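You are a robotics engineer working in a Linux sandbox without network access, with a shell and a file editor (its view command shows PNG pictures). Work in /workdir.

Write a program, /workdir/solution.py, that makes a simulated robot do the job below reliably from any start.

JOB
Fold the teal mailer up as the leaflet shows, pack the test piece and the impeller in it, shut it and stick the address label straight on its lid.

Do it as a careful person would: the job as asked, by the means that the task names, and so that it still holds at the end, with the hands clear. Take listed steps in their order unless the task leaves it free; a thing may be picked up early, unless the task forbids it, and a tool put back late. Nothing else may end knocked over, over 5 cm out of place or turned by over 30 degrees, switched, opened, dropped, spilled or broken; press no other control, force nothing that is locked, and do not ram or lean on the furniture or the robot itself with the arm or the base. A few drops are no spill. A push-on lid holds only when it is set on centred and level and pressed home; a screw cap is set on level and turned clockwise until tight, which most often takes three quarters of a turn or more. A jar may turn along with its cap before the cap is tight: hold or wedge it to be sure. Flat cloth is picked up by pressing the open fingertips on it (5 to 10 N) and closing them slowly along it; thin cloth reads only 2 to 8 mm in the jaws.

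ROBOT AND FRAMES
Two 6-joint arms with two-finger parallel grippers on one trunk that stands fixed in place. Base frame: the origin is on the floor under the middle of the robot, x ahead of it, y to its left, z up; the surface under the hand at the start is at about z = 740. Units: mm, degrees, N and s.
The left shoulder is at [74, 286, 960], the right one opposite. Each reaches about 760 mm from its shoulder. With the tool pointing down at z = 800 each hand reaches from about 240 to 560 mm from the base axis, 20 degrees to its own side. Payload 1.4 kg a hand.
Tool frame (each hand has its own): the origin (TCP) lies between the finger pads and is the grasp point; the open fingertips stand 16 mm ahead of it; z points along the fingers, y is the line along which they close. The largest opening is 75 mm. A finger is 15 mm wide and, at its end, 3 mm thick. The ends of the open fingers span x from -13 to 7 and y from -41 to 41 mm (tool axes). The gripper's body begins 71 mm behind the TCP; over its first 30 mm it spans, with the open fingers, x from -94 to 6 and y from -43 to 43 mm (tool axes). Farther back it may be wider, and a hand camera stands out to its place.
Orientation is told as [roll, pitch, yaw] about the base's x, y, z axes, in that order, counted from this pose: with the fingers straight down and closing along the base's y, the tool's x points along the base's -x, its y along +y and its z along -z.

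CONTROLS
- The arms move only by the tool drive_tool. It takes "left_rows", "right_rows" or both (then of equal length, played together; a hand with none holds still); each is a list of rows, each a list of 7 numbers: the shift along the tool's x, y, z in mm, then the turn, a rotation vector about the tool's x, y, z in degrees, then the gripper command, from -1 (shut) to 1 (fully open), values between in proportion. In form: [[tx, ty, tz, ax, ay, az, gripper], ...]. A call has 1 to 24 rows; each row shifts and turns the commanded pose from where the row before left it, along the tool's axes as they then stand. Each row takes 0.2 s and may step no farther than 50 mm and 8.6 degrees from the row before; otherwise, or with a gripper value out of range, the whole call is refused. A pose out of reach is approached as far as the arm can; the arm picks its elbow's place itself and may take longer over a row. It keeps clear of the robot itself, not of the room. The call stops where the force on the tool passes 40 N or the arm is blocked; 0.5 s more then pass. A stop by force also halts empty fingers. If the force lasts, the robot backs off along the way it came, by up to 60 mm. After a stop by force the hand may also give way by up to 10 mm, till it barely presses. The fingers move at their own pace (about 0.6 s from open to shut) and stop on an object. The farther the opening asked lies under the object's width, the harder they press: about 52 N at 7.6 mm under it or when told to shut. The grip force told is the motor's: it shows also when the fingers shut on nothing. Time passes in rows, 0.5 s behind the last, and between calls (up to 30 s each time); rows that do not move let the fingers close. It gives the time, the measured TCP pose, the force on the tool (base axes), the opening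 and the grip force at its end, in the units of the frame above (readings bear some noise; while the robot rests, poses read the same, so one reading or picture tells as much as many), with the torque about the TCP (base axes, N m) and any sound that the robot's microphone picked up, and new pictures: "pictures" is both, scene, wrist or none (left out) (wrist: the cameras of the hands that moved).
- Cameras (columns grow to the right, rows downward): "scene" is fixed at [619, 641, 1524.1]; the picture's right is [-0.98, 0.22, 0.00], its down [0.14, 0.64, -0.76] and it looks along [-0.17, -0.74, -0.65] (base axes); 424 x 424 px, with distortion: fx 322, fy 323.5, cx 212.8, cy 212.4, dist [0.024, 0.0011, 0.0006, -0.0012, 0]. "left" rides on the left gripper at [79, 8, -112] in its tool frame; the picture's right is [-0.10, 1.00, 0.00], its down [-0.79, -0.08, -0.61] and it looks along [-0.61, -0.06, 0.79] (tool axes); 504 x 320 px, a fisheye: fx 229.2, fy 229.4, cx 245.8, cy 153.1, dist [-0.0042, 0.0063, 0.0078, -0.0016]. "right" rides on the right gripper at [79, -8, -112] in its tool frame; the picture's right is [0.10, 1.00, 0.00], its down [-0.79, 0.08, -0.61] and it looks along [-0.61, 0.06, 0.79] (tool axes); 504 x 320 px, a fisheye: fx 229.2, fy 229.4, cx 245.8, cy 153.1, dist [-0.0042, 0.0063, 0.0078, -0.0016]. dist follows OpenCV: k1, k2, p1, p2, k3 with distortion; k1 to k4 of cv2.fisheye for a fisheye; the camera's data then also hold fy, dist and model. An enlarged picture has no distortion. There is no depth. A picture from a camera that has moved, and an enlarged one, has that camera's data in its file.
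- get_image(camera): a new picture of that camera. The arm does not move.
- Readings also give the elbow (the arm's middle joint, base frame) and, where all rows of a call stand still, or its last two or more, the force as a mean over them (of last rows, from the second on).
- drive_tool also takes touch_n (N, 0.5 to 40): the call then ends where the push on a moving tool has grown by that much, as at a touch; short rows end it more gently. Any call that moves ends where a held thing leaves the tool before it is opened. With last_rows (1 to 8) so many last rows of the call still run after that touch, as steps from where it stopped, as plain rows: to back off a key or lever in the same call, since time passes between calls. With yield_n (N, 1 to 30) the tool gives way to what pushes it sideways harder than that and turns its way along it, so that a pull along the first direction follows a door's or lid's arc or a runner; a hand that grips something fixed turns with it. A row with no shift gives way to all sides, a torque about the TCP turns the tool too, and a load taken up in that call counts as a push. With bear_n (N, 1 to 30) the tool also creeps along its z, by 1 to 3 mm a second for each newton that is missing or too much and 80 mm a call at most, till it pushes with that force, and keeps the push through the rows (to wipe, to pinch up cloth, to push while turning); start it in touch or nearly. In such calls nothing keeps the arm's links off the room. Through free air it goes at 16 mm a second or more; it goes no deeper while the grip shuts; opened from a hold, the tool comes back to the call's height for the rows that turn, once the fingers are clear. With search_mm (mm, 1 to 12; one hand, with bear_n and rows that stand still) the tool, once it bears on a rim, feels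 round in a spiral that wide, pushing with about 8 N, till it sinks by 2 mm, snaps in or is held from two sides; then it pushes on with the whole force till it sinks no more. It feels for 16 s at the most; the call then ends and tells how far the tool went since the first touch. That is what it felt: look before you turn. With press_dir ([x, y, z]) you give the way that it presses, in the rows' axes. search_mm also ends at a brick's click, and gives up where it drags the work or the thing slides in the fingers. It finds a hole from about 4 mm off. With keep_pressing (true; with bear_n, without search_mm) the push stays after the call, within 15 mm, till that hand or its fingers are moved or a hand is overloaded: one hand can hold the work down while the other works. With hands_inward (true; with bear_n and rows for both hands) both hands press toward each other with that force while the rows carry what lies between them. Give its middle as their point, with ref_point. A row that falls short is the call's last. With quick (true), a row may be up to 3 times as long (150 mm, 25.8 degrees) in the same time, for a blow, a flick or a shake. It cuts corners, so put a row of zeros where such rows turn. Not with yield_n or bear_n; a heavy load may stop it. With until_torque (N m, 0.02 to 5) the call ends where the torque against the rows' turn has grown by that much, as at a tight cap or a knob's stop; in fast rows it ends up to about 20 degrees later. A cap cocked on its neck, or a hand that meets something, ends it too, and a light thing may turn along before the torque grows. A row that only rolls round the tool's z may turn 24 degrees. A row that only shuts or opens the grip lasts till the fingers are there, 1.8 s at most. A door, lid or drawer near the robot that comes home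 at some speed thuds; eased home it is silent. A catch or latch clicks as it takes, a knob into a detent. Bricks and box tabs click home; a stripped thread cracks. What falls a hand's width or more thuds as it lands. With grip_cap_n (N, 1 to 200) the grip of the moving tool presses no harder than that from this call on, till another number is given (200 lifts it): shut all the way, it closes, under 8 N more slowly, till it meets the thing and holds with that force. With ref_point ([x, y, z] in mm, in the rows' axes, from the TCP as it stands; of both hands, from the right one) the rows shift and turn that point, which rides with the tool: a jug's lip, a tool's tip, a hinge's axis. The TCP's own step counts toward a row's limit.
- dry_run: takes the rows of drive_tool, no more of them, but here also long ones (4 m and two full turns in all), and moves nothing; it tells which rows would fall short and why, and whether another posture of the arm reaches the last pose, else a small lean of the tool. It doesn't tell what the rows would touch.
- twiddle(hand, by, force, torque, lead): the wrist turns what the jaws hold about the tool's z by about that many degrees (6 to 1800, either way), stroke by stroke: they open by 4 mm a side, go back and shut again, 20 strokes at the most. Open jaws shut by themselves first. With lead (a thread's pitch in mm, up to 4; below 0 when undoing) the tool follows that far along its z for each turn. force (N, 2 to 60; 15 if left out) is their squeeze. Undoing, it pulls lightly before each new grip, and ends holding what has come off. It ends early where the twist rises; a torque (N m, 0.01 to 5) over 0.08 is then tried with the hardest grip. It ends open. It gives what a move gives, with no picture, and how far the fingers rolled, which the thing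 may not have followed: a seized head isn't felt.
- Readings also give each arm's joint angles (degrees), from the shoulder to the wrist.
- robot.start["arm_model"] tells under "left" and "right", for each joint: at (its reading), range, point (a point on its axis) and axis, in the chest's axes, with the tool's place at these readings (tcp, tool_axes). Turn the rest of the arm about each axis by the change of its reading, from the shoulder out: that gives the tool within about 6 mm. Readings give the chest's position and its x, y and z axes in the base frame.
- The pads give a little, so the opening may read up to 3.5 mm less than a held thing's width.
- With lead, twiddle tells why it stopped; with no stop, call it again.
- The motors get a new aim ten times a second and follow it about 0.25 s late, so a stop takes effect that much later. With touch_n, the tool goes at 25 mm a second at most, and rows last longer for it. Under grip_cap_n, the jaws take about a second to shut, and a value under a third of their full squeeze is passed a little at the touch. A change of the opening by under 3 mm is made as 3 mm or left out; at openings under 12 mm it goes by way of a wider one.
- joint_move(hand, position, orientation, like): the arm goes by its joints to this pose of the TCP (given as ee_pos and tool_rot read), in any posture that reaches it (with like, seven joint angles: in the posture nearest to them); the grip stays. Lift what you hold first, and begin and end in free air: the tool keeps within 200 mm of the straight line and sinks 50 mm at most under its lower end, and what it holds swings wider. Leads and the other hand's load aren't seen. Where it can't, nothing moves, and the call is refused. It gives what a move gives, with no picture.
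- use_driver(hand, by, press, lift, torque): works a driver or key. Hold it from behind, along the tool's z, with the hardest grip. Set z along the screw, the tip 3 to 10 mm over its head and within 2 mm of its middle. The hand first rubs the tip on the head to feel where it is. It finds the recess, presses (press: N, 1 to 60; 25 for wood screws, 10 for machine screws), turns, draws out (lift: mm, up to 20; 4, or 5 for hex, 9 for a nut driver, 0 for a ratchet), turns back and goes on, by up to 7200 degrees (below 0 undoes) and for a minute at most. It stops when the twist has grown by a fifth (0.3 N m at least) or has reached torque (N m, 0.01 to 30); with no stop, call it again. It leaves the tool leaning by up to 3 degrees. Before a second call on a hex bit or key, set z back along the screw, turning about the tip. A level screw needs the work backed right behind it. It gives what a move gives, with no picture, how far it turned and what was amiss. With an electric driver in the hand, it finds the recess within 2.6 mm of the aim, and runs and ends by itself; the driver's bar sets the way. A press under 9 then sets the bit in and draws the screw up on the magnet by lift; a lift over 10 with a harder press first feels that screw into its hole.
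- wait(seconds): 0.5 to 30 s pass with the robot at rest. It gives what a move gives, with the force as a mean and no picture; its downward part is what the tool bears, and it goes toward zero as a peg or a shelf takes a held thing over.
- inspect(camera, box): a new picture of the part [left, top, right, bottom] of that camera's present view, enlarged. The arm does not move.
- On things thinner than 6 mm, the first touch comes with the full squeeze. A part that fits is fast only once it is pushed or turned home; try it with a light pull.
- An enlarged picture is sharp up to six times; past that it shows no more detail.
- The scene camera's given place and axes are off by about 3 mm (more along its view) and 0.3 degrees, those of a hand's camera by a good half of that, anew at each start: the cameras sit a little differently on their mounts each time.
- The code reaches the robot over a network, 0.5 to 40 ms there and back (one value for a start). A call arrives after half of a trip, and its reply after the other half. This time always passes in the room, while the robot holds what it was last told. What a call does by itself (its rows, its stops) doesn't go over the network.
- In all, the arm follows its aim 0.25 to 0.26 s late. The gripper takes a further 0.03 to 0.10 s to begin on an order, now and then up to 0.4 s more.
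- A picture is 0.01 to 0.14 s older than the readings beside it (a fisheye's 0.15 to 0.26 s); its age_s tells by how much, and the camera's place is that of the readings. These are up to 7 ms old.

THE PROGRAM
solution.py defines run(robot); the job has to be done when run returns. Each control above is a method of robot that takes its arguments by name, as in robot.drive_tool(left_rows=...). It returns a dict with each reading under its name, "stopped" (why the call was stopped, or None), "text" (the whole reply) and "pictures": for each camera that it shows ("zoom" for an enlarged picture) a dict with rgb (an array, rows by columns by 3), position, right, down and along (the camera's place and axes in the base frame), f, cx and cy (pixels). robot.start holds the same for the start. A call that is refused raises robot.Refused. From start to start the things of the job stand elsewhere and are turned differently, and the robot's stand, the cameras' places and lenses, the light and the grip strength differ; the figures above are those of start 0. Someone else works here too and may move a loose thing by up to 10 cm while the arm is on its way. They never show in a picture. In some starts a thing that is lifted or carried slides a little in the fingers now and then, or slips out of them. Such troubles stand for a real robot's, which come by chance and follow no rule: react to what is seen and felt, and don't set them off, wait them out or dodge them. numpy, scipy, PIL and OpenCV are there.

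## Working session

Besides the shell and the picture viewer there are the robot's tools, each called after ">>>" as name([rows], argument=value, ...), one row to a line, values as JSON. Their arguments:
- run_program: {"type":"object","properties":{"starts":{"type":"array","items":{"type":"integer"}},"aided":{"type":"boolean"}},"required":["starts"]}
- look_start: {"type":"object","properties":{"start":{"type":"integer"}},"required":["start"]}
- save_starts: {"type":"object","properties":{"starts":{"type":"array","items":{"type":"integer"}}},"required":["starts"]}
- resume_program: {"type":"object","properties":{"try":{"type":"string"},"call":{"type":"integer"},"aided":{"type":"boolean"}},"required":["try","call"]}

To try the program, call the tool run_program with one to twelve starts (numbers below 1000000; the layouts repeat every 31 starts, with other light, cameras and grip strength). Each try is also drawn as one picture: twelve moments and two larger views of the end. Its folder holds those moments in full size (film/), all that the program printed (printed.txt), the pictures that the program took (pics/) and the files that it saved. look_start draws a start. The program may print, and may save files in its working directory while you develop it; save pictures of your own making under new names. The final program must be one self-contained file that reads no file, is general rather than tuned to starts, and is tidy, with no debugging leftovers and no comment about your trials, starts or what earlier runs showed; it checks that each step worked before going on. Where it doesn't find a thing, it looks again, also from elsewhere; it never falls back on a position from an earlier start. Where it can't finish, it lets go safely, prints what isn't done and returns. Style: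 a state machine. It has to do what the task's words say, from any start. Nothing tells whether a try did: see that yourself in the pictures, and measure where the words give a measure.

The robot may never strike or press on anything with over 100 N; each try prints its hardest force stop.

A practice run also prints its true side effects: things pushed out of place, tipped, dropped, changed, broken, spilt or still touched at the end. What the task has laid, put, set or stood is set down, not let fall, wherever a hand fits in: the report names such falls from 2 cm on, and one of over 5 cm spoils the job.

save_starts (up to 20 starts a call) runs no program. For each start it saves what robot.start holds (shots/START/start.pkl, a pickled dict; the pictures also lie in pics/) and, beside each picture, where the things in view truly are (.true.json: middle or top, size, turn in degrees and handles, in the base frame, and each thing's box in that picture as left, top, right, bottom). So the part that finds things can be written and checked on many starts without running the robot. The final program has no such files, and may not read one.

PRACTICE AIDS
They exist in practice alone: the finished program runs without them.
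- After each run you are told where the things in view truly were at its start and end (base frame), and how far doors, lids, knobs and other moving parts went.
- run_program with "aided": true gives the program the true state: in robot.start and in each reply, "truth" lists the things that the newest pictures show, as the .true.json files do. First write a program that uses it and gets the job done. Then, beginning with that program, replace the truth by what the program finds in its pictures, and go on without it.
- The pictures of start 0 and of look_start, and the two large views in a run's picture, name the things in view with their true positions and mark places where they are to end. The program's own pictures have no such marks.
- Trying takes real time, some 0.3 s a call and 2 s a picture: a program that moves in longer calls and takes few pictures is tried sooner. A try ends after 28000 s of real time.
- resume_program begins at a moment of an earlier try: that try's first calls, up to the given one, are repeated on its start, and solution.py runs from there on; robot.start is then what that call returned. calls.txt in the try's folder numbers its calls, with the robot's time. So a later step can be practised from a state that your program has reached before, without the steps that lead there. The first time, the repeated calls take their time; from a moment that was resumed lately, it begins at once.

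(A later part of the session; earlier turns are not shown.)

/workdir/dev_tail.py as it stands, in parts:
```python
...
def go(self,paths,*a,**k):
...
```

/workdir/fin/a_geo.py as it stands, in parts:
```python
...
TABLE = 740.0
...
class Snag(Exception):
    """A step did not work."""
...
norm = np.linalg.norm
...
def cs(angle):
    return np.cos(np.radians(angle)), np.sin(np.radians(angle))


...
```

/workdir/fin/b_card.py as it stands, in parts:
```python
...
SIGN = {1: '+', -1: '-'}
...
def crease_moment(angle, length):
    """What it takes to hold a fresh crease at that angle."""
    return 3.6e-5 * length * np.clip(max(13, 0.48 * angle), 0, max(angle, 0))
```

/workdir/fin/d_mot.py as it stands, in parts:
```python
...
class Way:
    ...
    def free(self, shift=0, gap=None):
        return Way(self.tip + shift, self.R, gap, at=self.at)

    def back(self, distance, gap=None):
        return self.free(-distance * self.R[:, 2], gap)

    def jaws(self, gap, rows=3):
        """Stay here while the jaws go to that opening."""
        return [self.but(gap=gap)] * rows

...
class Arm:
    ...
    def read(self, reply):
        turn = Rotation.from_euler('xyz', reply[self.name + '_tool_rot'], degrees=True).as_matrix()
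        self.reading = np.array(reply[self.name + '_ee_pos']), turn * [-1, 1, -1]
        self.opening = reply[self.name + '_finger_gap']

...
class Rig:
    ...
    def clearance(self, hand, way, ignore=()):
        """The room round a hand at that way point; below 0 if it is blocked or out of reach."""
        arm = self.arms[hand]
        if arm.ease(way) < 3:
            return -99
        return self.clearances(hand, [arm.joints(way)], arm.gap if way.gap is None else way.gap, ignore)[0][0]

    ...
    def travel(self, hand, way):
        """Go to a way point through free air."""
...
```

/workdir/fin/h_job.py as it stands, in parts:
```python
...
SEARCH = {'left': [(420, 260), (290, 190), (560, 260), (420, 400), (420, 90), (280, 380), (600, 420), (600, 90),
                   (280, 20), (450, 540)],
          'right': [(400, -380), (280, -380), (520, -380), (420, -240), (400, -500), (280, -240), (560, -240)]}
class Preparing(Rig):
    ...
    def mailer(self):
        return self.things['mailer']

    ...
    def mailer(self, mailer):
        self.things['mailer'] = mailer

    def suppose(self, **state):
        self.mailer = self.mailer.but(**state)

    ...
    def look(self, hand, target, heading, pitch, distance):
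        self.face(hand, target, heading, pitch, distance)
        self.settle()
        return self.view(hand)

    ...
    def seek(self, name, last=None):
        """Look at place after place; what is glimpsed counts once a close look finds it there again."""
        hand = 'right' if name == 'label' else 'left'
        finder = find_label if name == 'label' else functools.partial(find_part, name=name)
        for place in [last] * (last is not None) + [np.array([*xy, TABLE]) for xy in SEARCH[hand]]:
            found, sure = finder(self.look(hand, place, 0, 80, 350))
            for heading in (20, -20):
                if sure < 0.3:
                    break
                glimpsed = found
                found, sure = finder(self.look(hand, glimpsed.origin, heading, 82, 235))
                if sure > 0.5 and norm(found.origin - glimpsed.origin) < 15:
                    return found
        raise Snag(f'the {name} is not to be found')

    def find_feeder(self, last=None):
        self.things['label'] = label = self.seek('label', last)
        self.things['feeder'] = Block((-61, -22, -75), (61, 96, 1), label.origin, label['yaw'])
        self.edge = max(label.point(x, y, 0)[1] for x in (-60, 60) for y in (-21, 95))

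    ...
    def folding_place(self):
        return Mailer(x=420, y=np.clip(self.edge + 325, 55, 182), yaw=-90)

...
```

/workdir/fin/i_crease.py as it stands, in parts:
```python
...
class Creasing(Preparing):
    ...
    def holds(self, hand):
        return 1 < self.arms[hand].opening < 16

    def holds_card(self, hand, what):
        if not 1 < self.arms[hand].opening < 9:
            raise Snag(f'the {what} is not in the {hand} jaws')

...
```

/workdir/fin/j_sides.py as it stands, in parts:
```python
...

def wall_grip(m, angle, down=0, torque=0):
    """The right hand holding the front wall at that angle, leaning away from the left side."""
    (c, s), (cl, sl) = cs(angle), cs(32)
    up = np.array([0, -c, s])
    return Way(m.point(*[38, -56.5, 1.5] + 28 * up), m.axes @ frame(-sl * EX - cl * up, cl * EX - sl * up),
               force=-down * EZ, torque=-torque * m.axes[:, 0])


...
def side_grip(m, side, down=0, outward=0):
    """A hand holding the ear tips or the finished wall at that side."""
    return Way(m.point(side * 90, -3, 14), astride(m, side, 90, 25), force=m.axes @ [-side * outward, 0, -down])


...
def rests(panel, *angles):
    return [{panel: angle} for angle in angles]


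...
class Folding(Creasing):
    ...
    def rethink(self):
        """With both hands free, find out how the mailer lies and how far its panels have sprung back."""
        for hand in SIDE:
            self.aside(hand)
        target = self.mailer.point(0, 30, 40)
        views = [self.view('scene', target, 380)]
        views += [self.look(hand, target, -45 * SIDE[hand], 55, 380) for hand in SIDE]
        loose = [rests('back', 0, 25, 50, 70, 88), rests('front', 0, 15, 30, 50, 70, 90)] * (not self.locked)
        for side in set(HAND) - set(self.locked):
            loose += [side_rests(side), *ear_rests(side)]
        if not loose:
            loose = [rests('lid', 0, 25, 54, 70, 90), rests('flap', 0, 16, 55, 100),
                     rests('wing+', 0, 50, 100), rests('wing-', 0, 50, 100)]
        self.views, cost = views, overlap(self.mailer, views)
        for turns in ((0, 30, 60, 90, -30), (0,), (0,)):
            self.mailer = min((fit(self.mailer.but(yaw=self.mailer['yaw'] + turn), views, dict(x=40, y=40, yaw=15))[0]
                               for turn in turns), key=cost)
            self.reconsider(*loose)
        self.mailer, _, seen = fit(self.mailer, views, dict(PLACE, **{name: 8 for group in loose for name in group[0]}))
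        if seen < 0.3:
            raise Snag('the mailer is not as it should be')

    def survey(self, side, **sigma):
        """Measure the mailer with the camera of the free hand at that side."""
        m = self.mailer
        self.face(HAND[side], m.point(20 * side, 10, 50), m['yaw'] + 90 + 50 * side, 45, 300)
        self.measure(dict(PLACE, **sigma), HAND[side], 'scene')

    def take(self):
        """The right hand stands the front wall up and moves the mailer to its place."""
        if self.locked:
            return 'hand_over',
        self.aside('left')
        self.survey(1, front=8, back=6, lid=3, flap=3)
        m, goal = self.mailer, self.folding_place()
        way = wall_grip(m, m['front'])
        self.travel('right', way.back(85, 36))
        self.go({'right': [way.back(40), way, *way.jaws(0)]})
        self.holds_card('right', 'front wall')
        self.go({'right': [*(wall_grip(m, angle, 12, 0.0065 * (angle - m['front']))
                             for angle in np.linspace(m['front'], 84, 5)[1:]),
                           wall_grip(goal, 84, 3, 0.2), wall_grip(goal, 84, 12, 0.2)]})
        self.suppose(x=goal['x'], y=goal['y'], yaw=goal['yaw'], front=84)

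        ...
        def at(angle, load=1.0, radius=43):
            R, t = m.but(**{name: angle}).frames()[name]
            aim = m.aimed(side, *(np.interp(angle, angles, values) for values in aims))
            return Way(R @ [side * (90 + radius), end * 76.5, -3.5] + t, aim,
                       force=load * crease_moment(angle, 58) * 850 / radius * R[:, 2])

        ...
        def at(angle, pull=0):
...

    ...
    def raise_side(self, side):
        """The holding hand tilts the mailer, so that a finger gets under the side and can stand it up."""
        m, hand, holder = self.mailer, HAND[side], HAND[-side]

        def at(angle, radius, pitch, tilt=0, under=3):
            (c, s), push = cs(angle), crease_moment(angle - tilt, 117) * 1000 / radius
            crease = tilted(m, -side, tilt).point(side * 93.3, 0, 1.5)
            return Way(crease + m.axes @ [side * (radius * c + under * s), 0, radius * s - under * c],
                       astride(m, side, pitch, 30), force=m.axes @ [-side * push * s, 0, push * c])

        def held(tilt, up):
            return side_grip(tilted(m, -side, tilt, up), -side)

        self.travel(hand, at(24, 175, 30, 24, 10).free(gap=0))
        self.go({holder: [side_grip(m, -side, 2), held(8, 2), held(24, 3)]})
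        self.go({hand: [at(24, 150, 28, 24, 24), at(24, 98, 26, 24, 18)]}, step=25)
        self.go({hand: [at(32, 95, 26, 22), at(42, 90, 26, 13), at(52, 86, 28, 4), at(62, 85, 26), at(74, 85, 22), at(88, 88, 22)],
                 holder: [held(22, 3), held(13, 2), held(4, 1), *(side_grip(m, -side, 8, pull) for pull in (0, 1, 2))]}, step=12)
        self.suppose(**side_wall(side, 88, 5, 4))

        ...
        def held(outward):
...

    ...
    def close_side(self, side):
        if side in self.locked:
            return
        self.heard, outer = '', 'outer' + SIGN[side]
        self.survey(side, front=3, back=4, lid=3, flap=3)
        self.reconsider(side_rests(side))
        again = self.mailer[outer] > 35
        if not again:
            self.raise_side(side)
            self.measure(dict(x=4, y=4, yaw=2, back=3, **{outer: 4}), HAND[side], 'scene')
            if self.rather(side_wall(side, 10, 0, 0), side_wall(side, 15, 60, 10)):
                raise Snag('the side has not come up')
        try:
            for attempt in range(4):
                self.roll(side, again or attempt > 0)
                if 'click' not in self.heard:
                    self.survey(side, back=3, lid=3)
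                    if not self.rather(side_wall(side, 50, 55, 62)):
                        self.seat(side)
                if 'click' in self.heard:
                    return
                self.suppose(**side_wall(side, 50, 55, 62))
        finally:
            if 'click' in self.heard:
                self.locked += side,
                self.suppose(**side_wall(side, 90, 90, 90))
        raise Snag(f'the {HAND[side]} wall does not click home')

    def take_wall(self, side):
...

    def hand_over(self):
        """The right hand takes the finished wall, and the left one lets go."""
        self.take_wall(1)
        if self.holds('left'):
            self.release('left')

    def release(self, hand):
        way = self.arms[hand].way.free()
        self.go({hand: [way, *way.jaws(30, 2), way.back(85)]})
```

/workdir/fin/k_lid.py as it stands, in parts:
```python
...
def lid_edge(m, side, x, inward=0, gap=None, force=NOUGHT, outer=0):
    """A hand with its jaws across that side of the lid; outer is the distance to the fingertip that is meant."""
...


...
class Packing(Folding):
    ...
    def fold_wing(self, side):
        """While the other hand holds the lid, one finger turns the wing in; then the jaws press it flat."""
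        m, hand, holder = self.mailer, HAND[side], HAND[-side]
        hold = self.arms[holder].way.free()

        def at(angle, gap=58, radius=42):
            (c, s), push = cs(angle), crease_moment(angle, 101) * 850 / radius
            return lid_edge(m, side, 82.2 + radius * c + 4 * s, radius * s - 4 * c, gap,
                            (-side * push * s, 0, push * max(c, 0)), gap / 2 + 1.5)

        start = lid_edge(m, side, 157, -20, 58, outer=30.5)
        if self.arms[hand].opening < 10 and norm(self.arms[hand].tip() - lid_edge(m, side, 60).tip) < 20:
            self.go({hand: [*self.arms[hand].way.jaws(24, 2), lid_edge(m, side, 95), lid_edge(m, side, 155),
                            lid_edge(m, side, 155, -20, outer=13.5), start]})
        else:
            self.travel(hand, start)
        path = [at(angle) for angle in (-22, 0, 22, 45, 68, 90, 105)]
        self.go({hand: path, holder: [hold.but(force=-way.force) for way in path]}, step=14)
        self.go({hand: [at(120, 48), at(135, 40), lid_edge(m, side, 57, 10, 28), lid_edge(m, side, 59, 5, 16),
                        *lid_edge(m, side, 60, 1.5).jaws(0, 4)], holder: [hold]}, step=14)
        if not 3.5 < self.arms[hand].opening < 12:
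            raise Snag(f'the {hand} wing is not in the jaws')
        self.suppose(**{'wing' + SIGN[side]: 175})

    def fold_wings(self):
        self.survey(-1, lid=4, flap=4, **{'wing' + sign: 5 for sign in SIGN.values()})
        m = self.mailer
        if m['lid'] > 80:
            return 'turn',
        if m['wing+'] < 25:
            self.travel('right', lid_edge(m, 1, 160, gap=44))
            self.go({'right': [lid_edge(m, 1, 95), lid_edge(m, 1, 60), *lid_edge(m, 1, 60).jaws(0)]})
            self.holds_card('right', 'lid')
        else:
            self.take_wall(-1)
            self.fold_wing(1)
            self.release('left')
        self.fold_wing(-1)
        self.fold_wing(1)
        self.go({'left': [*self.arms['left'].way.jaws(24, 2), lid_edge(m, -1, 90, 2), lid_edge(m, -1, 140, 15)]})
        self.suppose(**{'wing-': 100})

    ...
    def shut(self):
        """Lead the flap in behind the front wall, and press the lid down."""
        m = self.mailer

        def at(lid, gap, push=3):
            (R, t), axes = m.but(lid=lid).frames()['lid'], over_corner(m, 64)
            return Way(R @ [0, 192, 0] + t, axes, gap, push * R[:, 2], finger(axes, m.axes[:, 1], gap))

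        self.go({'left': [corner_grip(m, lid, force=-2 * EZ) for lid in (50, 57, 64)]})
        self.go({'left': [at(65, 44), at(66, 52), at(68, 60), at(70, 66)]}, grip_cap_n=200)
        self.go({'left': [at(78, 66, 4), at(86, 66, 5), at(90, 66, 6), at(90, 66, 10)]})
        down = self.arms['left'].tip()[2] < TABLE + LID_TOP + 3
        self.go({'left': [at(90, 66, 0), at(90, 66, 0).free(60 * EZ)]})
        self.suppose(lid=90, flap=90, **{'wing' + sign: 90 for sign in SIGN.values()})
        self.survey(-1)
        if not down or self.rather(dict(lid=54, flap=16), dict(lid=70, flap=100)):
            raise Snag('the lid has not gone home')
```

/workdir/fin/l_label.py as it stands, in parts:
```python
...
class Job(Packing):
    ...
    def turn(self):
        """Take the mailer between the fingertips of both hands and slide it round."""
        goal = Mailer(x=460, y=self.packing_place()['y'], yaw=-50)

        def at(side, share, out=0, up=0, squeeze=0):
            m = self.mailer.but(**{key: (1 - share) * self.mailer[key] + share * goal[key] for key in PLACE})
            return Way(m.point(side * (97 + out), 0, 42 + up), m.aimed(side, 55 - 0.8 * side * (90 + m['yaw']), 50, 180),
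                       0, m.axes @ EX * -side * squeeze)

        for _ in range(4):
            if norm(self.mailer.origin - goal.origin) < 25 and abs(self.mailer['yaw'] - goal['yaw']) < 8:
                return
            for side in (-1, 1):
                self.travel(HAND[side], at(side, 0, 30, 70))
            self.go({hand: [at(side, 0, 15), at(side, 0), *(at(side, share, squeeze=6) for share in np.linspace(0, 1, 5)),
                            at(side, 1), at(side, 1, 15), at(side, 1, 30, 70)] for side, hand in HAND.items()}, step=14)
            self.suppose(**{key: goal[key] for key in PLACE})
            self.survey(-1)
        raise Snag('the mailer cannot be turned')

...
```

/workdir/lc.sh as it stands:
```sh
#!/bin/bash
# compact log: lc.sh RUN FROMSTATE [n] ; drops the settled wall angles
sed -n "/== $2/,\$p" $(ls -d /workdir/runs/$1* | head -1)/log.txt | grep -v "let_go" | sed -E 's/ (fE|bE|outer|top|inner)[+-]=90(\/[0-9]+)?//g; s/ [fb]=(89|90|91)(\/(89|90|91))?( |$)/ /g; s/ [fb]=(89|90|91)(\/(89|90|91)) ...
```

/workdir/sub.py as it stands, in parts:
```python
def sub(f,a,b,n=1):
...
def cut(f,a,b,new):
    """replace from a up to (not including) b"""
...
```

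View /workdir/pics/m.png

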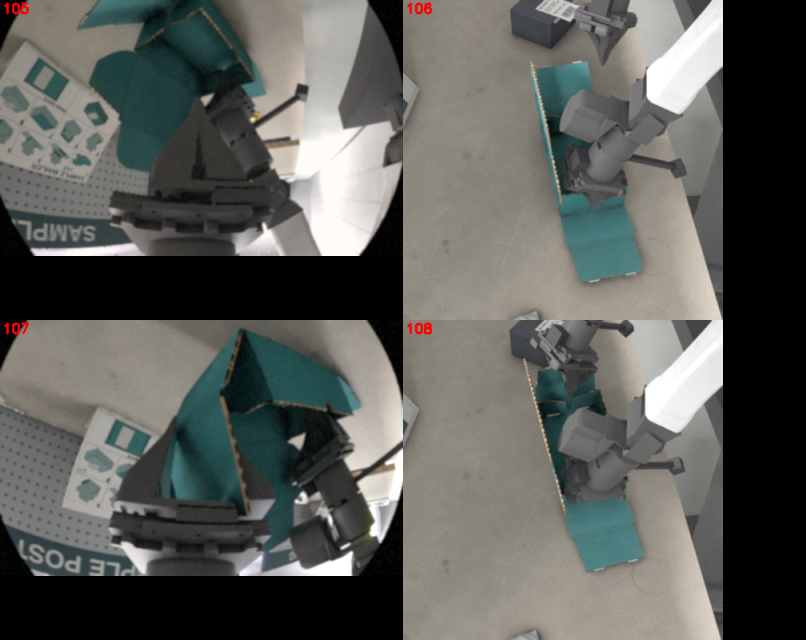

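```bash
cd /workdir && cat sub.py && grep -n "def crease_moment" -A6 fin/*.py && cat > e1.py <<'EOF'
exec(open('/workdir/sub.py').read())
sub('j_', """        self.travel(hand, at(24, 175, 30, 24, 10).free(gap=0))
        self.go({holder: [side_grip(m, -side, 2), held(8, 2), held(24, 3)]})
        self.go({hand: [at(24, 150, 28, 24, 24), at(24, 98, 26, 24, 18)]}, step=25)
        self.go({hand: [at(32, 95, 26, 22), at(42, 90, 26, 13), at(52, 86, 28, 4), at(62, 85, 26), at(74, 85, 22), at(88, 88, 22)],
                 holder: [held(22, 3), held(13, 2), held(4, 1), *(side_grip(m, -side, 8, pull) for pull in (0, 1, 2))]}, step=12)
""", """        if m['outer' + SIGN[side]] < 35:
            self.travel(hand, at(24, 175, 30, 24, 10).free(gap=0))
            self.go({holder: [side_grip(m, -side, 2), held(8, 2), held(24, 3)]})
            self.go({hand: [at(24, 150, 28, 24, 24), at(24, 98, 26, 24, 18)]}, step=25)
            path = [at(32, 95, 26, 22), at(42, 90, 26, 13), at(52, 86, 28, 4)]
            holding = [held(22, 3), held(13, 2), held(4, 1)]
        else:
            self.travel(hand, at(22, 170, 26).free(gap=0))
            path, holding = [at(28, 95, 26).free()], [side_grip(m, -side, 8)]
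        self.go({hand: [*path, at(62, 85, 26), at(74, 85, 22), at(88, 88, 22)],
                 holder: [*holding, *(side_grip(m, -side, 8, pull) for pull in (0, 1, 2))]}, step=12)
""")
sub('j_', """        again = self.mailer[outer] > 35
""", """        again = self.mailer['top' + SIGN[side]] > 35
""")
sub('j_', """            loose = [rests('lid', 0, 25, 54, 70, 90), rests('flap', 0, 16, 55, 100),
                     rests('wing+', 0, 50, 100), rests('wing-', 0, 50, 100)]
""", """            self.suppose(**{wing: min(self.mailer[wing], 100) for wing in WINGS.values()})
            loose = [[dict(lid=lid, flap=flap) for lid in (0, 20, 35, 54, 70, 90) for flap in (0, 16, 55, 100)],
                     *(rests(wing, 0, 50, 100) for wing in WINGS.values())]
""")
sub('j_', """

def wall_grip(m, angle""", """WINGS = {side: 'wing' + sign for side, sign in SIGN.items()}


def wall_grip(m, angle""")
sub('j_', """        m, goal = self.mailer, self.folding_place()
        way = wall_grip(m, m['front'])
""", """        m, goal = self.mailer, self.folding_place()
        way = wall_grip(m, m['front'])
        if m['front'] < 25 or self.clearance('right', way, ('mailer', 'table')) < 0:
            raise Snag('the front wall is out of reach')
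""")
sub('k_', """            (c, s), push = cs(angle), crease_moment(angle, 101) * 850 / radius
""", """            (c, s), push = cs(angle), crease_moment(angle, 101) * 850 / radius * (m[WINGS[side]] < 70)
""")
sub('k_', """        self.suppose(**{'wing' + SIGN[side]: 175})
""", """        self.suppose(**{WINGS[side]: 175})
""")
sub('k_', """        self.survey(-1, lid=4, flap=4, **{'wing' + sign: 5 for sign in SIGN.values()})
        m = self.mailer
        if m['lid'] > 80:
            return 'turn',
        if m['wing+'] < 25:
            self.travel('right', lid_edge(m, 1, 160, gap=44))
            self.go({'right': [lid_edge(m, 1, 95), lid_edge(m, 1, 60), *lid_edge(m, 1, 60).jaws(0)]})
            self.holds_card('right', 'lid')
        else:
            self.take_wall(-1)
            self.fold_wing(1)
            self.release('left')
        self.fold_wing(-1)
""", """        \"\"\"The hands take turns at holding the lid; a wing that has been bent before goes in without that.\"\"\"
        self.survey(-1, lid=4, flap=4, **dict.fromkeys(WINGS.values(), 5))
        m = self.mailer
        if m['lid'] > 80:
            return 'turn',
        if m['wing-'] < 70:
            self.travel('right', lid_edge(m, 1, 160, gap=44))
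            self.go({'right': [lid_edge(m, 1, 95), lid_edge(m, 1, 60), *lid_edge(m, 1, 60).jaws(0)]})
            self.holds_card('right', 'lid')
        self.fold_wing(-1)
""")
sub('k_', """**{'wing' + sign: 90 for sign in SIGN.values()})""", """**dict.fromkeys(WINGS.values(), 90))""")
EOF
python3 e1.py && grep -n "take_wall" fin/*.py; grep -n "^SIGN\|^HAND" fin/*.py; sed -n '/^EARS/,/^def wall_grip/p' fin/j_sides.py
```

```text
def sub(f,a,b,n=1):
    f=f if '/' in f or f.endswith('.py') else __import__('glob').glob(f'/workdir/fin/{f}*')[0]
    s=open(f).read(); assert s.count(a)>=1,(f,a); open(f,'w').write(s.replace(a,b) if n==0 else s.replace(a,b,n))
def cut(f,a,b,new):
    """replace from a up to (not including) b"""
    f=f if '/' in f or f.endswith('.py') else __import__('glob').glob(f'/workdir/fin/{f}*')[0]
    s=open(f).read(); i=s.index(a); j=s.index(b,i+1) if b else len(s); open(f,'w').write(s[:i]+new+s[j:])
fin/b_card.py:111:def crease_moment(angle, length):
fin/b_card.py-112-    """What it takes to hold a fresh crease at that angle."""
fin/b_card.py-113-    return 3.6e-5 * length * np.clip(max(13, 0.48 * angle), 0, max(angle, 0))
fin/b_card.py-114-
fin/b_card.py-115-
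fin/j_sides.py:270:    def take_wall(self, side):
fin/j_sides.py:279:        self.take_wall(1)
fin/b_card.py:3:SIGN = {1: '+', -1: '-'}
fin/b_card.py:4:HAND = {1: 'right', -1: 'left'}
EARS = {'back ear': (1, [(10, 76, 27, 92), (60, 54, 28, 105), (90, 38, 33, 135), (105, 38, 38, 165),
                         (120, 44, 44, 195), (135, 52, 49, 222), (165, 48, 50, 238)]),
        'front ear': (-1, [(-15, 72, 30, 95), (15, 64, 31, 95), (75, 62, 33, 105), (105, 66, 37, 158),
                           (135, 86, 38, 167), (154, 98, 39, 168)])}
WINGS = {side: 'wing' + sign for side, sign in SIGN.items()}


def wall_grip(m, angle, down=0, torque=0):
```

```bash
cd /workdir && cat > e1.py <<'EOF'
exec(open('/workdir/sub.py').read())
cut('j_', "    def take_wall(self, side):", "    def release(self, hand):", '''    def hand_over(self):
        """The right hand takes the finished wall, and the left one lets go."""
        way = side_grip(self.mailer, 1)
        self.travel('right', way.back(90, 30))
        self.go({'right': [way.back(25), way, *way.jaws(0, 2), side_grip(self.mailer, 1, 6)]})
        if not 4 < self.arms['right'].opening < 16:
            raise Snag('the right wall is not in the jaws')
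        if self.holds('left'):
            self.release('left')

''')
EOF
python3 e1.py && python3 mk.py 093_start97:fold_flap 'inject=fold_flap#4!,shut#2!'
```

```text
resume 093_start97 call 507
2298 lines
```

>>> resume_program(try="093_start97", call=507, aided=true)

```text
start 97: the program ran to its end; ended at 1628 s after 272 calls; force stops 0; side effects: none; picture: runs/094_start97/film.png
truly, at the start (base frame, mm): teal mailer middle [378.0, -60.0, 741.0], turned -115.0 degrees; test piece middle [211.0, 80.0, 749.0], turned -151.0 degrees; teal mailer inside top [382.0, -62.0, 743.0], turned -115.0 degrees; impeller middle [397.0, 356.0, 749.0], turned 45.0 degrees; address label middle [232.0, -335.0, 815.0], turned -112.0 degrees; teal mailer right outer wall middle [325.0, -173.0, 741.0], turned to -0.0 degrees (shut 90.0, open 0.0); teal mailer right front ear middle [251.0, -127.0, 741.0], turned to -0.0 degrees (shut 90.0, open 0.0); teal mailer right wall top middle [310.0, -205.0, 741.0], turned to 0.0 degrees (shut 90.0, open 0.0); teal mailer right inner wall middle [295.0, -236.0, 741.0], turned to 0.0 degrees (shut 90.0, open 0.0); teal mailer front wall middle [299.0, -23.0, 741.0], turned to 0.0 degrees (shut 90.0, open 0.0); teal mailer right back ear middle [407.0, -201.0, 741.0], turned to 0.0 degrees (shut 90.0, open 0.0); teal mailer back wall middle [458.0, -98.0, 741.0], turned to -0.0 degrees (shut 90.0, open 0.0); teal mailer left front ear middle [349.0, 81.0, 741.0], turned to -0.0 degrees (shut 90.0, open 0.0); label feeder middle [267.0, -349.0, 777.0], turned -112.0 degrees; teal mailer right lid wing middle [491.0, -230.0, 741.0], turned to 0.0 degrees (shut 90.0, open 0.0); teal mailer left outer wall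 middle [432.0, 53.0, 741.0], turned to -0.0 degrees (shut 90.0, open 0.0)
truly, at the end (base frame, mm): address label middle [232.0, -335.0, 815.0], turned -112.0 degrees; label feeder middle [267.0, -349.0, 777.0], turned -112.0 degrees
truly, parts that move: teal mailer right outer wall turns from 90 (shut) to 0 (open) degrees: -0 at the start, -0 to 90.6 on the way, 89.7 at the end; teal mailer right front ear turns from 90 (shut) to 0 (open) degrees: -0 at the start, -0 to 171.3 on the way, 89.5 at the end; teal mailer right wall top turns from 90 (shut) to 0 (open) degrees: 0 at the start, 0 to 82.7 on the way, 80.8 at the end; teal mailer right inner wall turns from 90 (shut) to 0 (open) degrees: 0 at the start, 0 to 111.1 on the way, 98.5 at the end; teal mailer front wall turns from 90 (shut) to 0 (open) degrees: 0 at the start, 0 to 93.5 on the way, 89.4 at the end; teal mailer right back ear turns from 90 (shut) to 0 (open) degrees: 0 at the start, -53.9 to 172 on the way, 90.1 at the end; teal mailer back wall turns from 90 (shut) to 0 (open) degrees: -0 at the start, -0 to 155.5 on the way, 90.8 at the end; teal mailer left front ear turns from 90 (shut) to 0 (open) degrees: -0 at the start, -0 to 172 on the way, 90 at the end
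Trying to turn the flap in: injected fold_flap#4!
Trying to shut the lid: injected shut#2!
Trying to turn the mailer: the mailer cannot be turned
Trying to turn the mailer: the mailer cannot be turned
Trying to turn the mailer: the mailer cannot be turned
Trying to peel the label off: the right camera finds no place to look from
Trying to peel the label off: the right camera finds no place to look from
Trying to peel the label off: the right camera finds no place to look from
Trying to peel the label off: the right camera finds no place to look from
Trying to peel the label off: the right camera finds no place to look from
Trying to peel the label off: the right camera finds no place to look from
Not done: peel the label off, bring the label over the lid, lay the label on the lid, press the label on straight
```

```bash
cd /workdir && W=170 ./lc.sh 094_start97 fold_flap 200 | grep -v "^reconsider" | grep -n -E "==|PRINT|^end|STOP|heard|rather|^shut|^turn" | head -70
```

```text
1:== fold_flap
7:end cpu 3 box 408,57,-98 err -3.5,8.2,2.9 f=87 b=86/91 lid=42/21 flap=-5/51 fE+=93/90 bE+=92/90 wing+=175/104 fE-=92 bE-=88 wing-=100/103
8:PRINT Trying to turn the flap in: injected fold_flap#4!
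9:== rethink
18:end cpu 12 box 408,57,-98 err -5.3,3.9,-0.0 f=87 b=86 lid=27/21 flap=47/51 fE+=93/90 bE+=92 wing+=100/104 fE-=92/90 bE-=88 wing-=100/103
19:== fold_wings
30:end cpu 3 box 411,57,-99 tilt 1 err -7.9,4.2,1.0 f=87 b=86 lid=27/21 flap=50/48 fE+=93 bE+=92/90 wing+=175/172 fE-=92 bE-=88 wing-=100/103
31:== fold_flap
41:end cpu 2 box 418,56,-100 err -11.4,4.7,-0.1 f=87/90 b=86/91 lid=38/38 flap=100/115 fE+=93 bE+=92/90 wing+=100/107 fE-=92 bE-=88 wing-=100/103
42:== shut
43:shut:1925 l tip [-4.6 -21.1 90.5] err [-4.6 -2.6 -1.6] push [0.7 0.6 -2.5] gap 30.3
44:end cpu 0 box 423,55,-100 err -16.4,5.7,-0.1 f=87/89 b=86 lid=38/33 flap=100/68 fE+=93 bE+=92 wing+=100/103 fE-=92/90 bE-=88 wing-=100/103
45:PRINT Trying to shut the lid: injected shut#2!
46:== rethink
55:end cpu 12 box 423,55,-100 err -5.4,4.1,0.6 f=87/89 b=86 lid=38/33 flap=87/68 fE+=93 bE+=92 wing+=99/103 fE-=92/90 bE-=88 wing-=100/103
56:== fold_wings
67:end cpu 3 box 426,53,-99 tilt 1 err -7.8,5.3,-0.1 f=87 b=86 lid=38/33 flap=86/64 fE+=93 bE+=92/90 wing+=175/172 fE-=92 bE-=88 wing-=100/103
68:== fold_flap
77:STOP stopped in row 7 (left hand): the held thing left the tool; the commanded pose is now the 
80:end cpu 2 box 437,50,-101 err -16.5,5.8,0.7 f=87/90 b=86/90 lid=39/44 flap=100/115 fE+=93 bE+=92/90 wing+=100/103 fE-=92 bE-=88 wing-=100/103
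81:== shut
82:shut:1925 l tip [-3.3 -23.3 90.7] err [-3.3 -4.8 -1.5] push [0.6 1.4 -3.5] gap 29.1
83:shut:1926 l tip [-4.3 -6.8 95.4] err [-4.3 -1.7 0.5] push [0.6 -0.8 -3. ] gap 66.6
84:shut:1927 l tip [-5.9 -20.4 63.3] err [-5.9 -8.7 -7.3] push [0.7 2.3 -13.8] gap 66.9
85:shut:1929 l tip [-1.6 -13.4 128.9] err [-1.6 -1.8 -1.7] push [0.5 1.6 -2.1] gap 66.6
87:rather [1776, 851]
88:end cpu 2 box 435,50,-101 err -4.6,3.4,0.8 f=87 b=86/91 lid=90/92 flap=90/88 fE+=93 bE+=92/90 wing+=90/103 fE-=92/90 bE-=88 wing-=90/103
89:== turn
90:turn:1989 r tip [74.6 122.6 107.4] err [0.2 -3.8 -4.6] push [0.7 -0.2 1.1] gap 0.0
91:turn:1989 l tip [-88.6 -69.9 111.8] err [-0.5 -1.2 -0.2] push [0.2 0.2 -0.2] gap 0.0
93:turn:1989 r tip [122.3 1.6 106.2] err [-2.7 -4.6 -5.8] push [0.5 -1.4 1.8] gap 0.0
94:turn:1989 l tip [-125.5 -31.9 111.7] err [0.7 -0.5 -0.3] push [0.1 0.2 -0.5] gap 0.0
96:turn:1989 r tip [123.7 2.4 107.1] err [-0.9 -3.3 -4.9] push [0.2 -1. 1.2] gap 0.0
97:turn:1989 l tip [-127.4 -32.8 112.7] err [-0.7 -1.9 0.7] push [-0. 0.2 0. ] gap 0.0
99:turn:1989 r tip [123. 3.7 106.7] err [-0.9 -2. -5.3] push [0.3 -1. 1.4] gap 0.0
100:turn:1989 l tip [-127.8 -32.9 112.6] err [-0.3 -1.7 0.6] push [0. 0.2 -0. ] gap 0.0
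102:end cpu 8 box 475,57,-59 err -4.1,2.7,0.3 f=87/89 b=86/91 lid=90/91 flap=90/88 fE+=93 bE+=92/90 wing+=90/103 fE-=92/90 bE-=88 wing-=90
103:PRINT Trying to turn the mailer: the mailer cannot be turned
104:== rethink
113:end cpu 11 box 475,57,-59 err -3.9,2.6,0.1 f=87/89 b=86 lid=85/91 flap=90/88 fE+=93 bE+=92 wing+=91/103 fE-=92/90 bE-=88 wing-=90/103
114:== turn
115:turn:1989 r tip [121.6 3.8 107.6] err [-2. -4. -4.4] push [0.4 -1.1 1.5] gap 0.0
116:turn:1989 l tip [-127.4 -33.2 112.4] err [-0.1 -1.6 0.4] push [-0.3 0.1 0.4] gap 0.0
118:turn:1989 r tip [123.4 -1.5 105.7] err [-1.1 -6.9 -6.3] push [0.3 -1.3 1.9] gap 0.0
119:turn:1989 l tip [-127.7 -30.5 111.4] err [-0.8 0.6 -0.6] push [0.5 -0. -0.8] gap 0.0
121:turn:1989 r tip [123.7 0.9 105.8] err [-1.2 -6.4 -6.2] push [0.3 -1.4 2.1] gap 0.0
122:turn:1989 l tip [-127.2 -32.5 112.7] err [-1. -1.8 0.7] push [-0.4 0. 0.8] gap 0.0
124:turn:1989 r tip [123.5 2.6 105.1] err [-1.3 -5.5 -6.9] push [0.4 -1.8 2.3] gap 0.0
125:turn:1989 l tip [-127.7 -30. 112.8] err [-1.6 0.7 0.8] push [1.6 0.2 -2.3] gap 0.0
127:end cpu 6 box 475,58,-58 err -4.7,2.9,-0.3 f=87/89 b=86/91 lid=85/91 flap=90/88 fE+=93 bE+=92/90 wing+=91 fE-=92/90 bE-=88 wing-=90/103
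128:PRINT Trying to turn the mailer: the mailer cannot be turned
129:== rethink
138:end cpu 10 box 475,58,-58 err -5.0,2.6,-0.5 f=87/89 b=86 lid=85/91 flap=90/88 fE+=93 bE+=92 wing+=91 fE-=92/90 bE-=88 wing-=90/103
139:== turn
140:turn:1989 r tip [124.3 1.1 106.6] err [-0.8 -6.1 -5.4] push [0.3 -1.4 1.9] gap 0.0
141:turn:1989 l tip [-124.9 -31. 111.3] err [1.1 -0.9 -0.7] push [-0.5 0. 0.7] gap 0.0
143:turn:1989 r tip [124.8 1.7 104.6] err [0.3 -5.8 -7.4] push [0.2 -1.8 2.1] gap 0.0
144:turn:1989 l tip [-124.3 -31. 111.5] err [2.5 -0.5 -0.5] push [-1.2 -0.1 1.4] gap 0.0
146:turn:1989 r tip [122.6 0.9 105.3] err [-0.6 -6.2 -6.7] push [0.3 -1.9 2.2] gap 0.0
147:turn:1989 l tip [-126.8 -32.3 114. ] err [1.2 -1.8 2. ] push [-0.4 0.2 0.4] gap 0.0
149:turn:1989 r tip [124. -0.1 104.3] err [0.8 -7.3 -7.7] push [0.1 -1.4 1.8] gap 0.0
150:turn:1989 l tip [-129.2 -32.7 113.4] err [-1.2 -2.2 1.4] push [0.2 0.3 -0.1] gap 0.0
152:end cpu 7 box 476,57,-58 err -4.1,1.9,-0.2 f=87/89 b=86/91 lid=85/91 flap=90/88 fE+=93 bE+=92/90 wing+=91 fE-=92/90 bE-=88 wing-=90/103
153:PRINT Trying to turn the mailer: the mailer cannot be turned
154:== rethink
163:end cpu 11 box 476,57,-58 err -4.3,2.0,-0.3 f=87/89 b=86 lid=84/91 flap=91/88 fE+=93 bE+=92 wing+=92 fE-=92/90 bE-=88 wing-=90/103
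164:== turn
165:turn:1989 r tip [122.8 -2.3 104.2] err [-0.1 -8.6 -7.8] push [0.3 -2. 2.5] gap 0.0
166:turn:1989 l tip [-127.2 -33.7 113. ] err [1.3 -3.3 1. ] push [-1.5 0.1 2.3] gap 0.0
168:turn:1989 r tip [120. -0.5 105.6] err [-1.5 -6.2 -6.4] push [0.4 -2. 2.6] gap 0.0
```

```bash
cd /workdir && cat > e1.py <<'EOF'
exec(open('/workdir/sub.py').read())
cut('h_', "        for place in [last] * (last is not None)", "    def find_feeder(", '''        for x, y, *_ in [last] * (last is not None) + SEARCH[hand]:
            with contextlib.suppress(Snag):
                found, sure = finder(self.look(hand, np.array([x, y, TABLE]), 0, 80, 350))
                for heading in (20, -20):
                    if sure < 0.3:
                        break
                    glimpsed = found
                    found, sure = finder(self.look(hand, glimpsed.origin, heading, 82, 235))
                    if sure > 0.5 and norm(found.origin - glimpsed.origin) < 15:
                        return found
        raise Snag(f'the {name} is not to be found')

''')
sub('l_', """< 25 and abs(self.mailer['yaw'] - goal['yaw']) < 8:""", """< 30 and abs(self.mailer['yaw'] - goal['yaw']) < 14:""")
EOF
python3 e1.py && python3 mk.py 094_start97:turn
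```

```text
resume 094_start97 call 608
2299 lines
```

>>> resume_program(try="094_start97", call=608, aided=true)

```text
start 97: the program ran to its end; ended at 1456 s after 106 calls; force stops 0; side effects: none; picture: runs/095_start97/film.png
truly, at the start (base frame, mm): teal mailer middle [378.0, -60.0, 741.0], turned -115.0 degrees; test piece middle [211.0, 80.0, 749.0], turned -151.0 degrees; teal mailer inside top [382.0, -62.0, 743.0], turned -115.0 degrees; impeller middle [397.0, 356.0, 749.0], turned 45.0 degrees; address label middle [232.0, -335.0, 815.0], turned -112.0 degrees; teal mailer right outer wall middle [325.0, -173.0, 741.0], turned to -0.0 degrees (shut 90.0, open 0.0); teal mailer right front ear middle [251.0, -127.0, 741.0], turned to -0.0 degrees (shut 90.0, open 0.0); teal mailer right wall top middle [310.0, -205.0, 741.0], turned to 0.0 degrees (shut 90.0, open 0.0); teal mailer right inner wall middle [295.0, -236.0, 741.0], turned to 0.0 degrees (shut 90.0, open 0.0); teal mailer front wall middle [299.0, -23.0, 741.0], turned to 0.0 degrees (shut 90.0, open 0.0); teal mailer right back ear middle [407.0, -201.0, 741.0], turned to 0.0 degrees (shut 90.0, open 0.0); teal mailer back wall middle [458.0, -98.0, 741.0], turned to -0.0 degrees (shut 90.0, open 0.0); teal mailer left front ear middle [349.0, 81.0, 741.0], turned to -0.0 degrees (shut 90.0, open 0.0); label feeder middle [267.0, -349.0, 777.0], turned -112.0 degrees; teal mailer right lid wing middle [491.0, -230.0, 741.0], turned to 0.0 degrees (shut 90.0, open 0.0); teal mailer left outer wall middle [432.0, 53.0, 741.0], turned to -0.0 degrees (shut 90.0, open 0.0)
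truly, at the end (base frame, mm): address label middle [232.0, -335.0, 815.0], turned -112.0 degrees; label feeder middle [267.0, -349.0, 777.0], turned -112.0 degrees
truly, parts that move: teal mailer right outer wall turns from 90 (shut) to 0 (open) degrees: -0 at the start, -0 to 89.6 on the way, 89.6 at the end; teal mailer right front ear turns from 90 (shut) to 0 (open) degrees: -0 at the start, -0 to 89.9 on the way, 89.9 at the end; teal mailer right wall top turns from 90 (shut) to 0 (open) degrees: 0 at the start, 0 to 81.6 on the way, 81.3 at the end; teal mailer right inner wall turns from 90 (shut) to 0 (open) degrees: 0 at the start, 0 to 98 on the way, 98 at the end; teal mailer front wall turns from 90 (shut) to 0 (open) degrees: 0 at the start, 0 to 89.6 on the way, 89.3 at the end; teal mailer right back ear turns from 90 (shut) to 0 (open) degrees: 0 at the start, 0 to 0 on the way, 0 at the end; teal mailer back wall turns from 90 (shut) to 0 (open) degrees: -0 at the start, -0 to 91.2 on the way, 90.9 at the end; teal mailer left front ear turns from 90 (shut) to 0 (open) degrees: -0 at the start, -0 to -0 on the way, -0 at the end
Trying to peel the label off: row 3 (row 3: the arm would meet the robot's body; short by 12.0 mm and 0.0 degrees)
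Trying to peel the label off: row 3 (row 3: the arm would meet the robot's body; short by 13.0 mm and 0.0 degrees)
Trying to peel the label off: row 3 (row 3: the arm would meet the robot's body; short by 11.0 mm and 0.0 degrees)
Trying to peel the label off: row 3 (row 3: the arm would meet the robot's body; short by 13.0 mm and 0.0 degrees)
Trying to peel the label off: row 3 (row 3: the arm would meet the robot's body; short by 10.0 mm and 0.0 degrees)
Trying to peel the label off: row 3 (row 3: the arm would meet the robot's body; short by 13.0 mm and 0.0 degrees)
Not done: peel the label off, bring the label over the lid, lay the label on the lid, press the label on straight
```

```bash
cd /workdir && W=220 ./lc.sh 095_start97 peel 14; cat fin/a_geo.py | sed -n 1,219p
```

```text
== peel
seek label [227.5 -334. 815. ] err [-4.5 1. ] yaw -112 -112.0
grip [[0. 0. -1. ]
 [0.7 0.7 0. ]] 72
SHORT ["row 3 (row 3: the arm would meet the robot's body; short by 12.0 mm and 0.0 degrees)"]
regain play
stopped at {'left': array([-58.6, 6.7, 101.9, 63.5, 88.8, 1.9]), 'right': array([39.1, 15.8, 138. , 57.6, 124.2, -9.8])}
peel:2017 r tip [187.9 -416.8 134.1] err [0. 0. 0.] push [0. 0. 0.] gap 74.7
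end cpu 5 box 474,58,-59 err -4.1,2.2,0.3 f=87/89 b=86 lid=90 flap=90/88 fE+=93 bE+=92 wing+=90 fE-=92 bE-=88 wing-=90
PRINT Trying to peel the label off: row 3 (row 3: the arm would meet the robot's body; short by 12.0 mm and 0.0 degrees)
== peel
seek label [228.3 -334.2 815. ] err [-3.7 0.8] yaw -112 -112.0
grip [[0. 0. -1. ]
 [0.7 0.7 0. ]] 72
"""Fold the mailer, pack it, shut it and label it.

Units are mm, degrees, N and N m. The mailer's own axes are x to its right,
y from its front wall to its lid, and z up from its underside.
"""
import collections
import contextlib
import functools
import itertools
import re

import cv2
import numpy as np
from scipy.ndimage import map_coordinates
from scipy.spatial.distance import cdist
from scipy.spatial.transform import Rotation

TABLE = 740.0
SIDE = {'left': 1, 'right': -1}
OTHER = {'left': 'right', 'right': 'left'}


class Snag(Exception):
    """A step did not work."""


# ---------------------------------------------------------------- geometry

EX, EY, EZ = np.eye(3)
NOUGHT = np.zeros(3)
norm = np.linalg.norm


def unit(v):
    return np.asarray(v, float) / norm(v)


def cs(angle):
    return np.cos(np.radians(angle)), np.sin(np.radians(angle))


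def wrap(angle):
    return (angle + 180) % 360 - 180


def rot(axis, angle):
    x, y, z = axis
    cross = np.array([[0, -z, y], [z, 0, -x], [-y, x, 0]])
    c, s = cs(angle)
    return np.eye(3) + s * cross + (1 - c) * cross @ cross


def from_vector(v):
    return Rotation.from_rotvec(np.radians(v)).as_matrix()


def to_vector(R):
    return np.degrees(Rotation.from_matrix(R).as_rotvec())


def frame(z, x):
    z = unit(z)
    x = unit(x - z * np.dot(x, z))
    return np.stack([x, np.cross(z, x), z], 1)


def pointing(heading, pitch, roll):
    """Tool axes for a heading and a pitch below level; at roll 180 the camera is underneath."""
    level = rot(EZ, heading) @ EX
    c, s = cs(pitch)
    return frame(level * c - EZ * s, level * s + EZ * c) @ rot(EZ, roll)


def bearing(hand, point):
    """The heading from that hand's shoulder to a point."""
    return np.degrees(np.arctan2(point[1] - 300 * SIDE[hand], point[0] - 60))


def solve(residual, x, sigma, scale, rounds):
    """Robust least squares with a prior of zero and spread sigma; gives x and its spread."""
    prior = np.diag(1 / np.square(sigma))
    for _ in range(rounds):
        r = residual(x)
        J = np.stack([(residual(x + 0.01 * e) - r) / 0.01 for e in np.eye(len(x))], 1)
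        weight = 1 / (scale ** 2 + r ** 2) / 4
        H = J.T @ (J * weight[:, None]) + prior
        x = x - np.linalg.solve(H, J.T @ (weight * r) + prior @ x)
    return x, np.sqrt(np.diag(np.linalg.inv(H)))


def descend(cost, x, steps, halvings):
    """Pattern search for the least cost near x."""
    least = cost(x)
    for level in range(halvings + 1):
        for _ in range(8):
            before = least
            for step in np.diag(steps) / 2 ** level:
                for trial in (x + step, x - step):
                    value = cost(trial)
                    if value < least:
                        x, least = trial, value
                        break
            if least == before:
                break
    return x, least


# --------------------------------------------------------------- arm model

JOINT_LOW = np.array([-148, -88, 2, -88, 2, -118.0])
JOINT_HIGH = np.array([173, 118, 175, 88, 178, 118.0])
JOINT_HOME = np.array([0, 0, 90, 0, 90, 0.0])

# The arm's bulk as capsules: link, both ends in the link's axes, radius.
CAPSULES = np.array([
    [0, -250, 0, 0, 0, 0, 0, 44],                                               # upper arm
    [1, -183, -31, 44, -25, 8, 5, 39], [1, 7, -13, -1, 11, 10, -9, 39],         # forearm
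    [2, -62, 2, -7, -20, 1, 69, 33], [2, -2, 0, 35, 5, 1, 71, 31],              # wrist
    [3, -6, 2, -8, 12, 0, -1, 32], [4, -42, -4, -100, -44, -9, -162, 27],       # gripper
    [4, -92, -36, -80, -92, 36, -80, 5], [4, -6, -45, -73, 2, 36, -77, 3],      # rail
    [4, 56, -3, -114, 97, 8, -120, 9],                                          # camera
    [4, 4, 3, 14, 3, 14, -55, 3], [4, -2, 3, 14, -97, 23, -55, 3],              # fingers
    [4, 4, -3, 14, 3, -14, -55, 3], [4, -2, -3, 14, -97, -23, -55, 3]], float)
RADII = CAPSULES[:, 7]


def chain(hand, q):
    """TCP, tool axes, and a point and the axis of each joint, at joint angles q."""
    s = SIDE[hand]
    points = np.array([[x, 300 * s, z] for x, z in (
        (60, 919.1), (80, 960), (80, 1224), (325, 1284), (399, 1284), (434.3, 1284), (565.3, 1240))])
    axes = np.array([-s * EZ, EY, EY, EY, s * EZ, -s * EX])
    R = rot(EY, 90)
    for i, angle in enumerate(q - JOINT_HOME):
        turn = rot(axes[i], angle)
        points[i + 1:] = (points[i + 1:] - points[i]) @ turn.T + points[i]
        axes[i + 1:] = axes[i + 1:] @ turn.T
        R = turn @ R
    return points[6], R, points[:6], axes


def jacobian(hand, q):
    p, _, points, axes = chain(hand, q)
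    return np.vstack([np.cross(axes, p - points).T / 1000, axes.T])


def inverse(hand, p, R):
    """Joint angles for a pose of the TCP, or None beyond the arm's length."""
    s = SIDE[hand]
    x, y, z = p - R @ [44, 0, 166.3] - [60, 300 * s, 960]
    heading = np.degrees(np.arctan2(y, x))
    R = rot(EZ, -heading) @ R
    yaw = np.degrees(np.arcsin(np.clip(R[1, 2], -1, 1)))
    pitch = wrap(np.degrees(np.arctan2(-R[2, 2], R[0, 2])) - 90) + 90
    across = (rot(EY, pitch) @ rot(EZ, yaw)).T @ R[:, 0]
    roll = np.degrees(np.arctan2(across[1], -across[2]))
    r, z = np.hypot(x, y) - 20 - 74 * cs(pitch)[0], z + 74 * cs(pitch)[1]
    upper, fore = 264, np.hypot(245, 60)
    cosine = (r * r + z * z - upper ** 2 - fore ** 2) / (2 * upper * fore)
    if abs(cosine) > 1:
        return None
    bend = np.arccos(cosine)
    shoulder = np.degrees(np.arctan2(r, z) - np.arctan2(fore * np.sin(bend), upper + fore * cosine))
    elbow = np.degrees(bend + np.arctan2(60, 245))
    return np.array([-s * heading, shoulder, elbow, pitch - shoulder - elbow + 90, 90 + s * yaw, -s * roll])


def margin(q):
    """Degrees to the nearest joint limit."""
    return -99.0 if q is None else min(np.min(q - JOINT_LOW), np.min(JOINT_HIGH - q))


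def true_pose(hand, q, error):
    """Where the tool is, given the errors of the joints' zeros and of the arm's mount."""
    p, R = chain(hand, q + error[:6])[:2]
    foot, lean = np.array([60, 300 * SIDE[hand], 900]), from_vector(error[9:12])
    return lean @ (p - foot) + foot + error[6:9], lean @ R


def true_inverse(hand, p, R, error):
    foot, lean = np.array([60, 300 * SIDE[hand], 900]), from_vector(error[9:12])
    q = inverse(hand, lean.T @ (p - foot - error[6:9]) + foot, lean.T @ R)
    return None if q is None else q - error[:6]


def bulk(hand, q, gap, error, count=8):
    """The arm as balls: their centres and radii."""
    p, R, points, axes = chain(hand, q + error[:6])
    links = [frame(np.cross(along, axes[1]), along) for along in np.diff(points[1:], axis=0)]
    link = CAPSULES[:, 0].astype(int)
    origins, turns = np.array([*points[[2, 3, 4, 4]], p])[link], np.array([*links, R])[link]
    ends = CAPSULES[:, 1:7].reshape(-1, 2, 3).copy()
    ends[9, :, 1] *= SIDE[hand]
    ends[10:, :, 1] += np.sign(ends[10:, :, 1]) * gap / 2
    local = ends[:, :1] + (ends[:, 1:] - ends[:, :1]) * np.linspace(0, 1, count)[:, None]
    centres = (origins[:, None] + np.einsum('kij,knj->kni', turns, local)).reshape(-1, 3)
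    foot = np.array([60, 300 * SIDE[hand], 900])
    return (centres - foot) @ from_vector(error[9:12]).T + foot + error[6:9], np.repeat(RADII, count)


class Block:
    """An upright block between two corners, given in axes turned by yaw about its origin."""

    def __init__(self, low, high, origin=NOUGHT, yaw=0):
        self.low, self.high, self.origin, self.yaw = np.array(low), np.array(high), origin, yaw

    def distance(self, points):
        p = (points - self.origin) @ rot(EZ, self.yaw)
        beyond = np.maximum(self.low - p, p - self.high)
        return norm(np.maximum(beyond, 0), axis=-1) + np.minimum(beyond.max(-1), 0)


ROOM = {'trunk': Block((-100, -440, 770), (162, 440, 880)),
        'left shoulder': Block((0, 240, 880), (130, 360, 1010)),
        'right shoulder': Block((0, -360, 880), (130, -240, 1010)),
        'table': Block((0, -2000, 0), (2000, 2000, TABLE)),
        'easel': Block((750, -2000, 0), (2000, 2000, 2000))}
```

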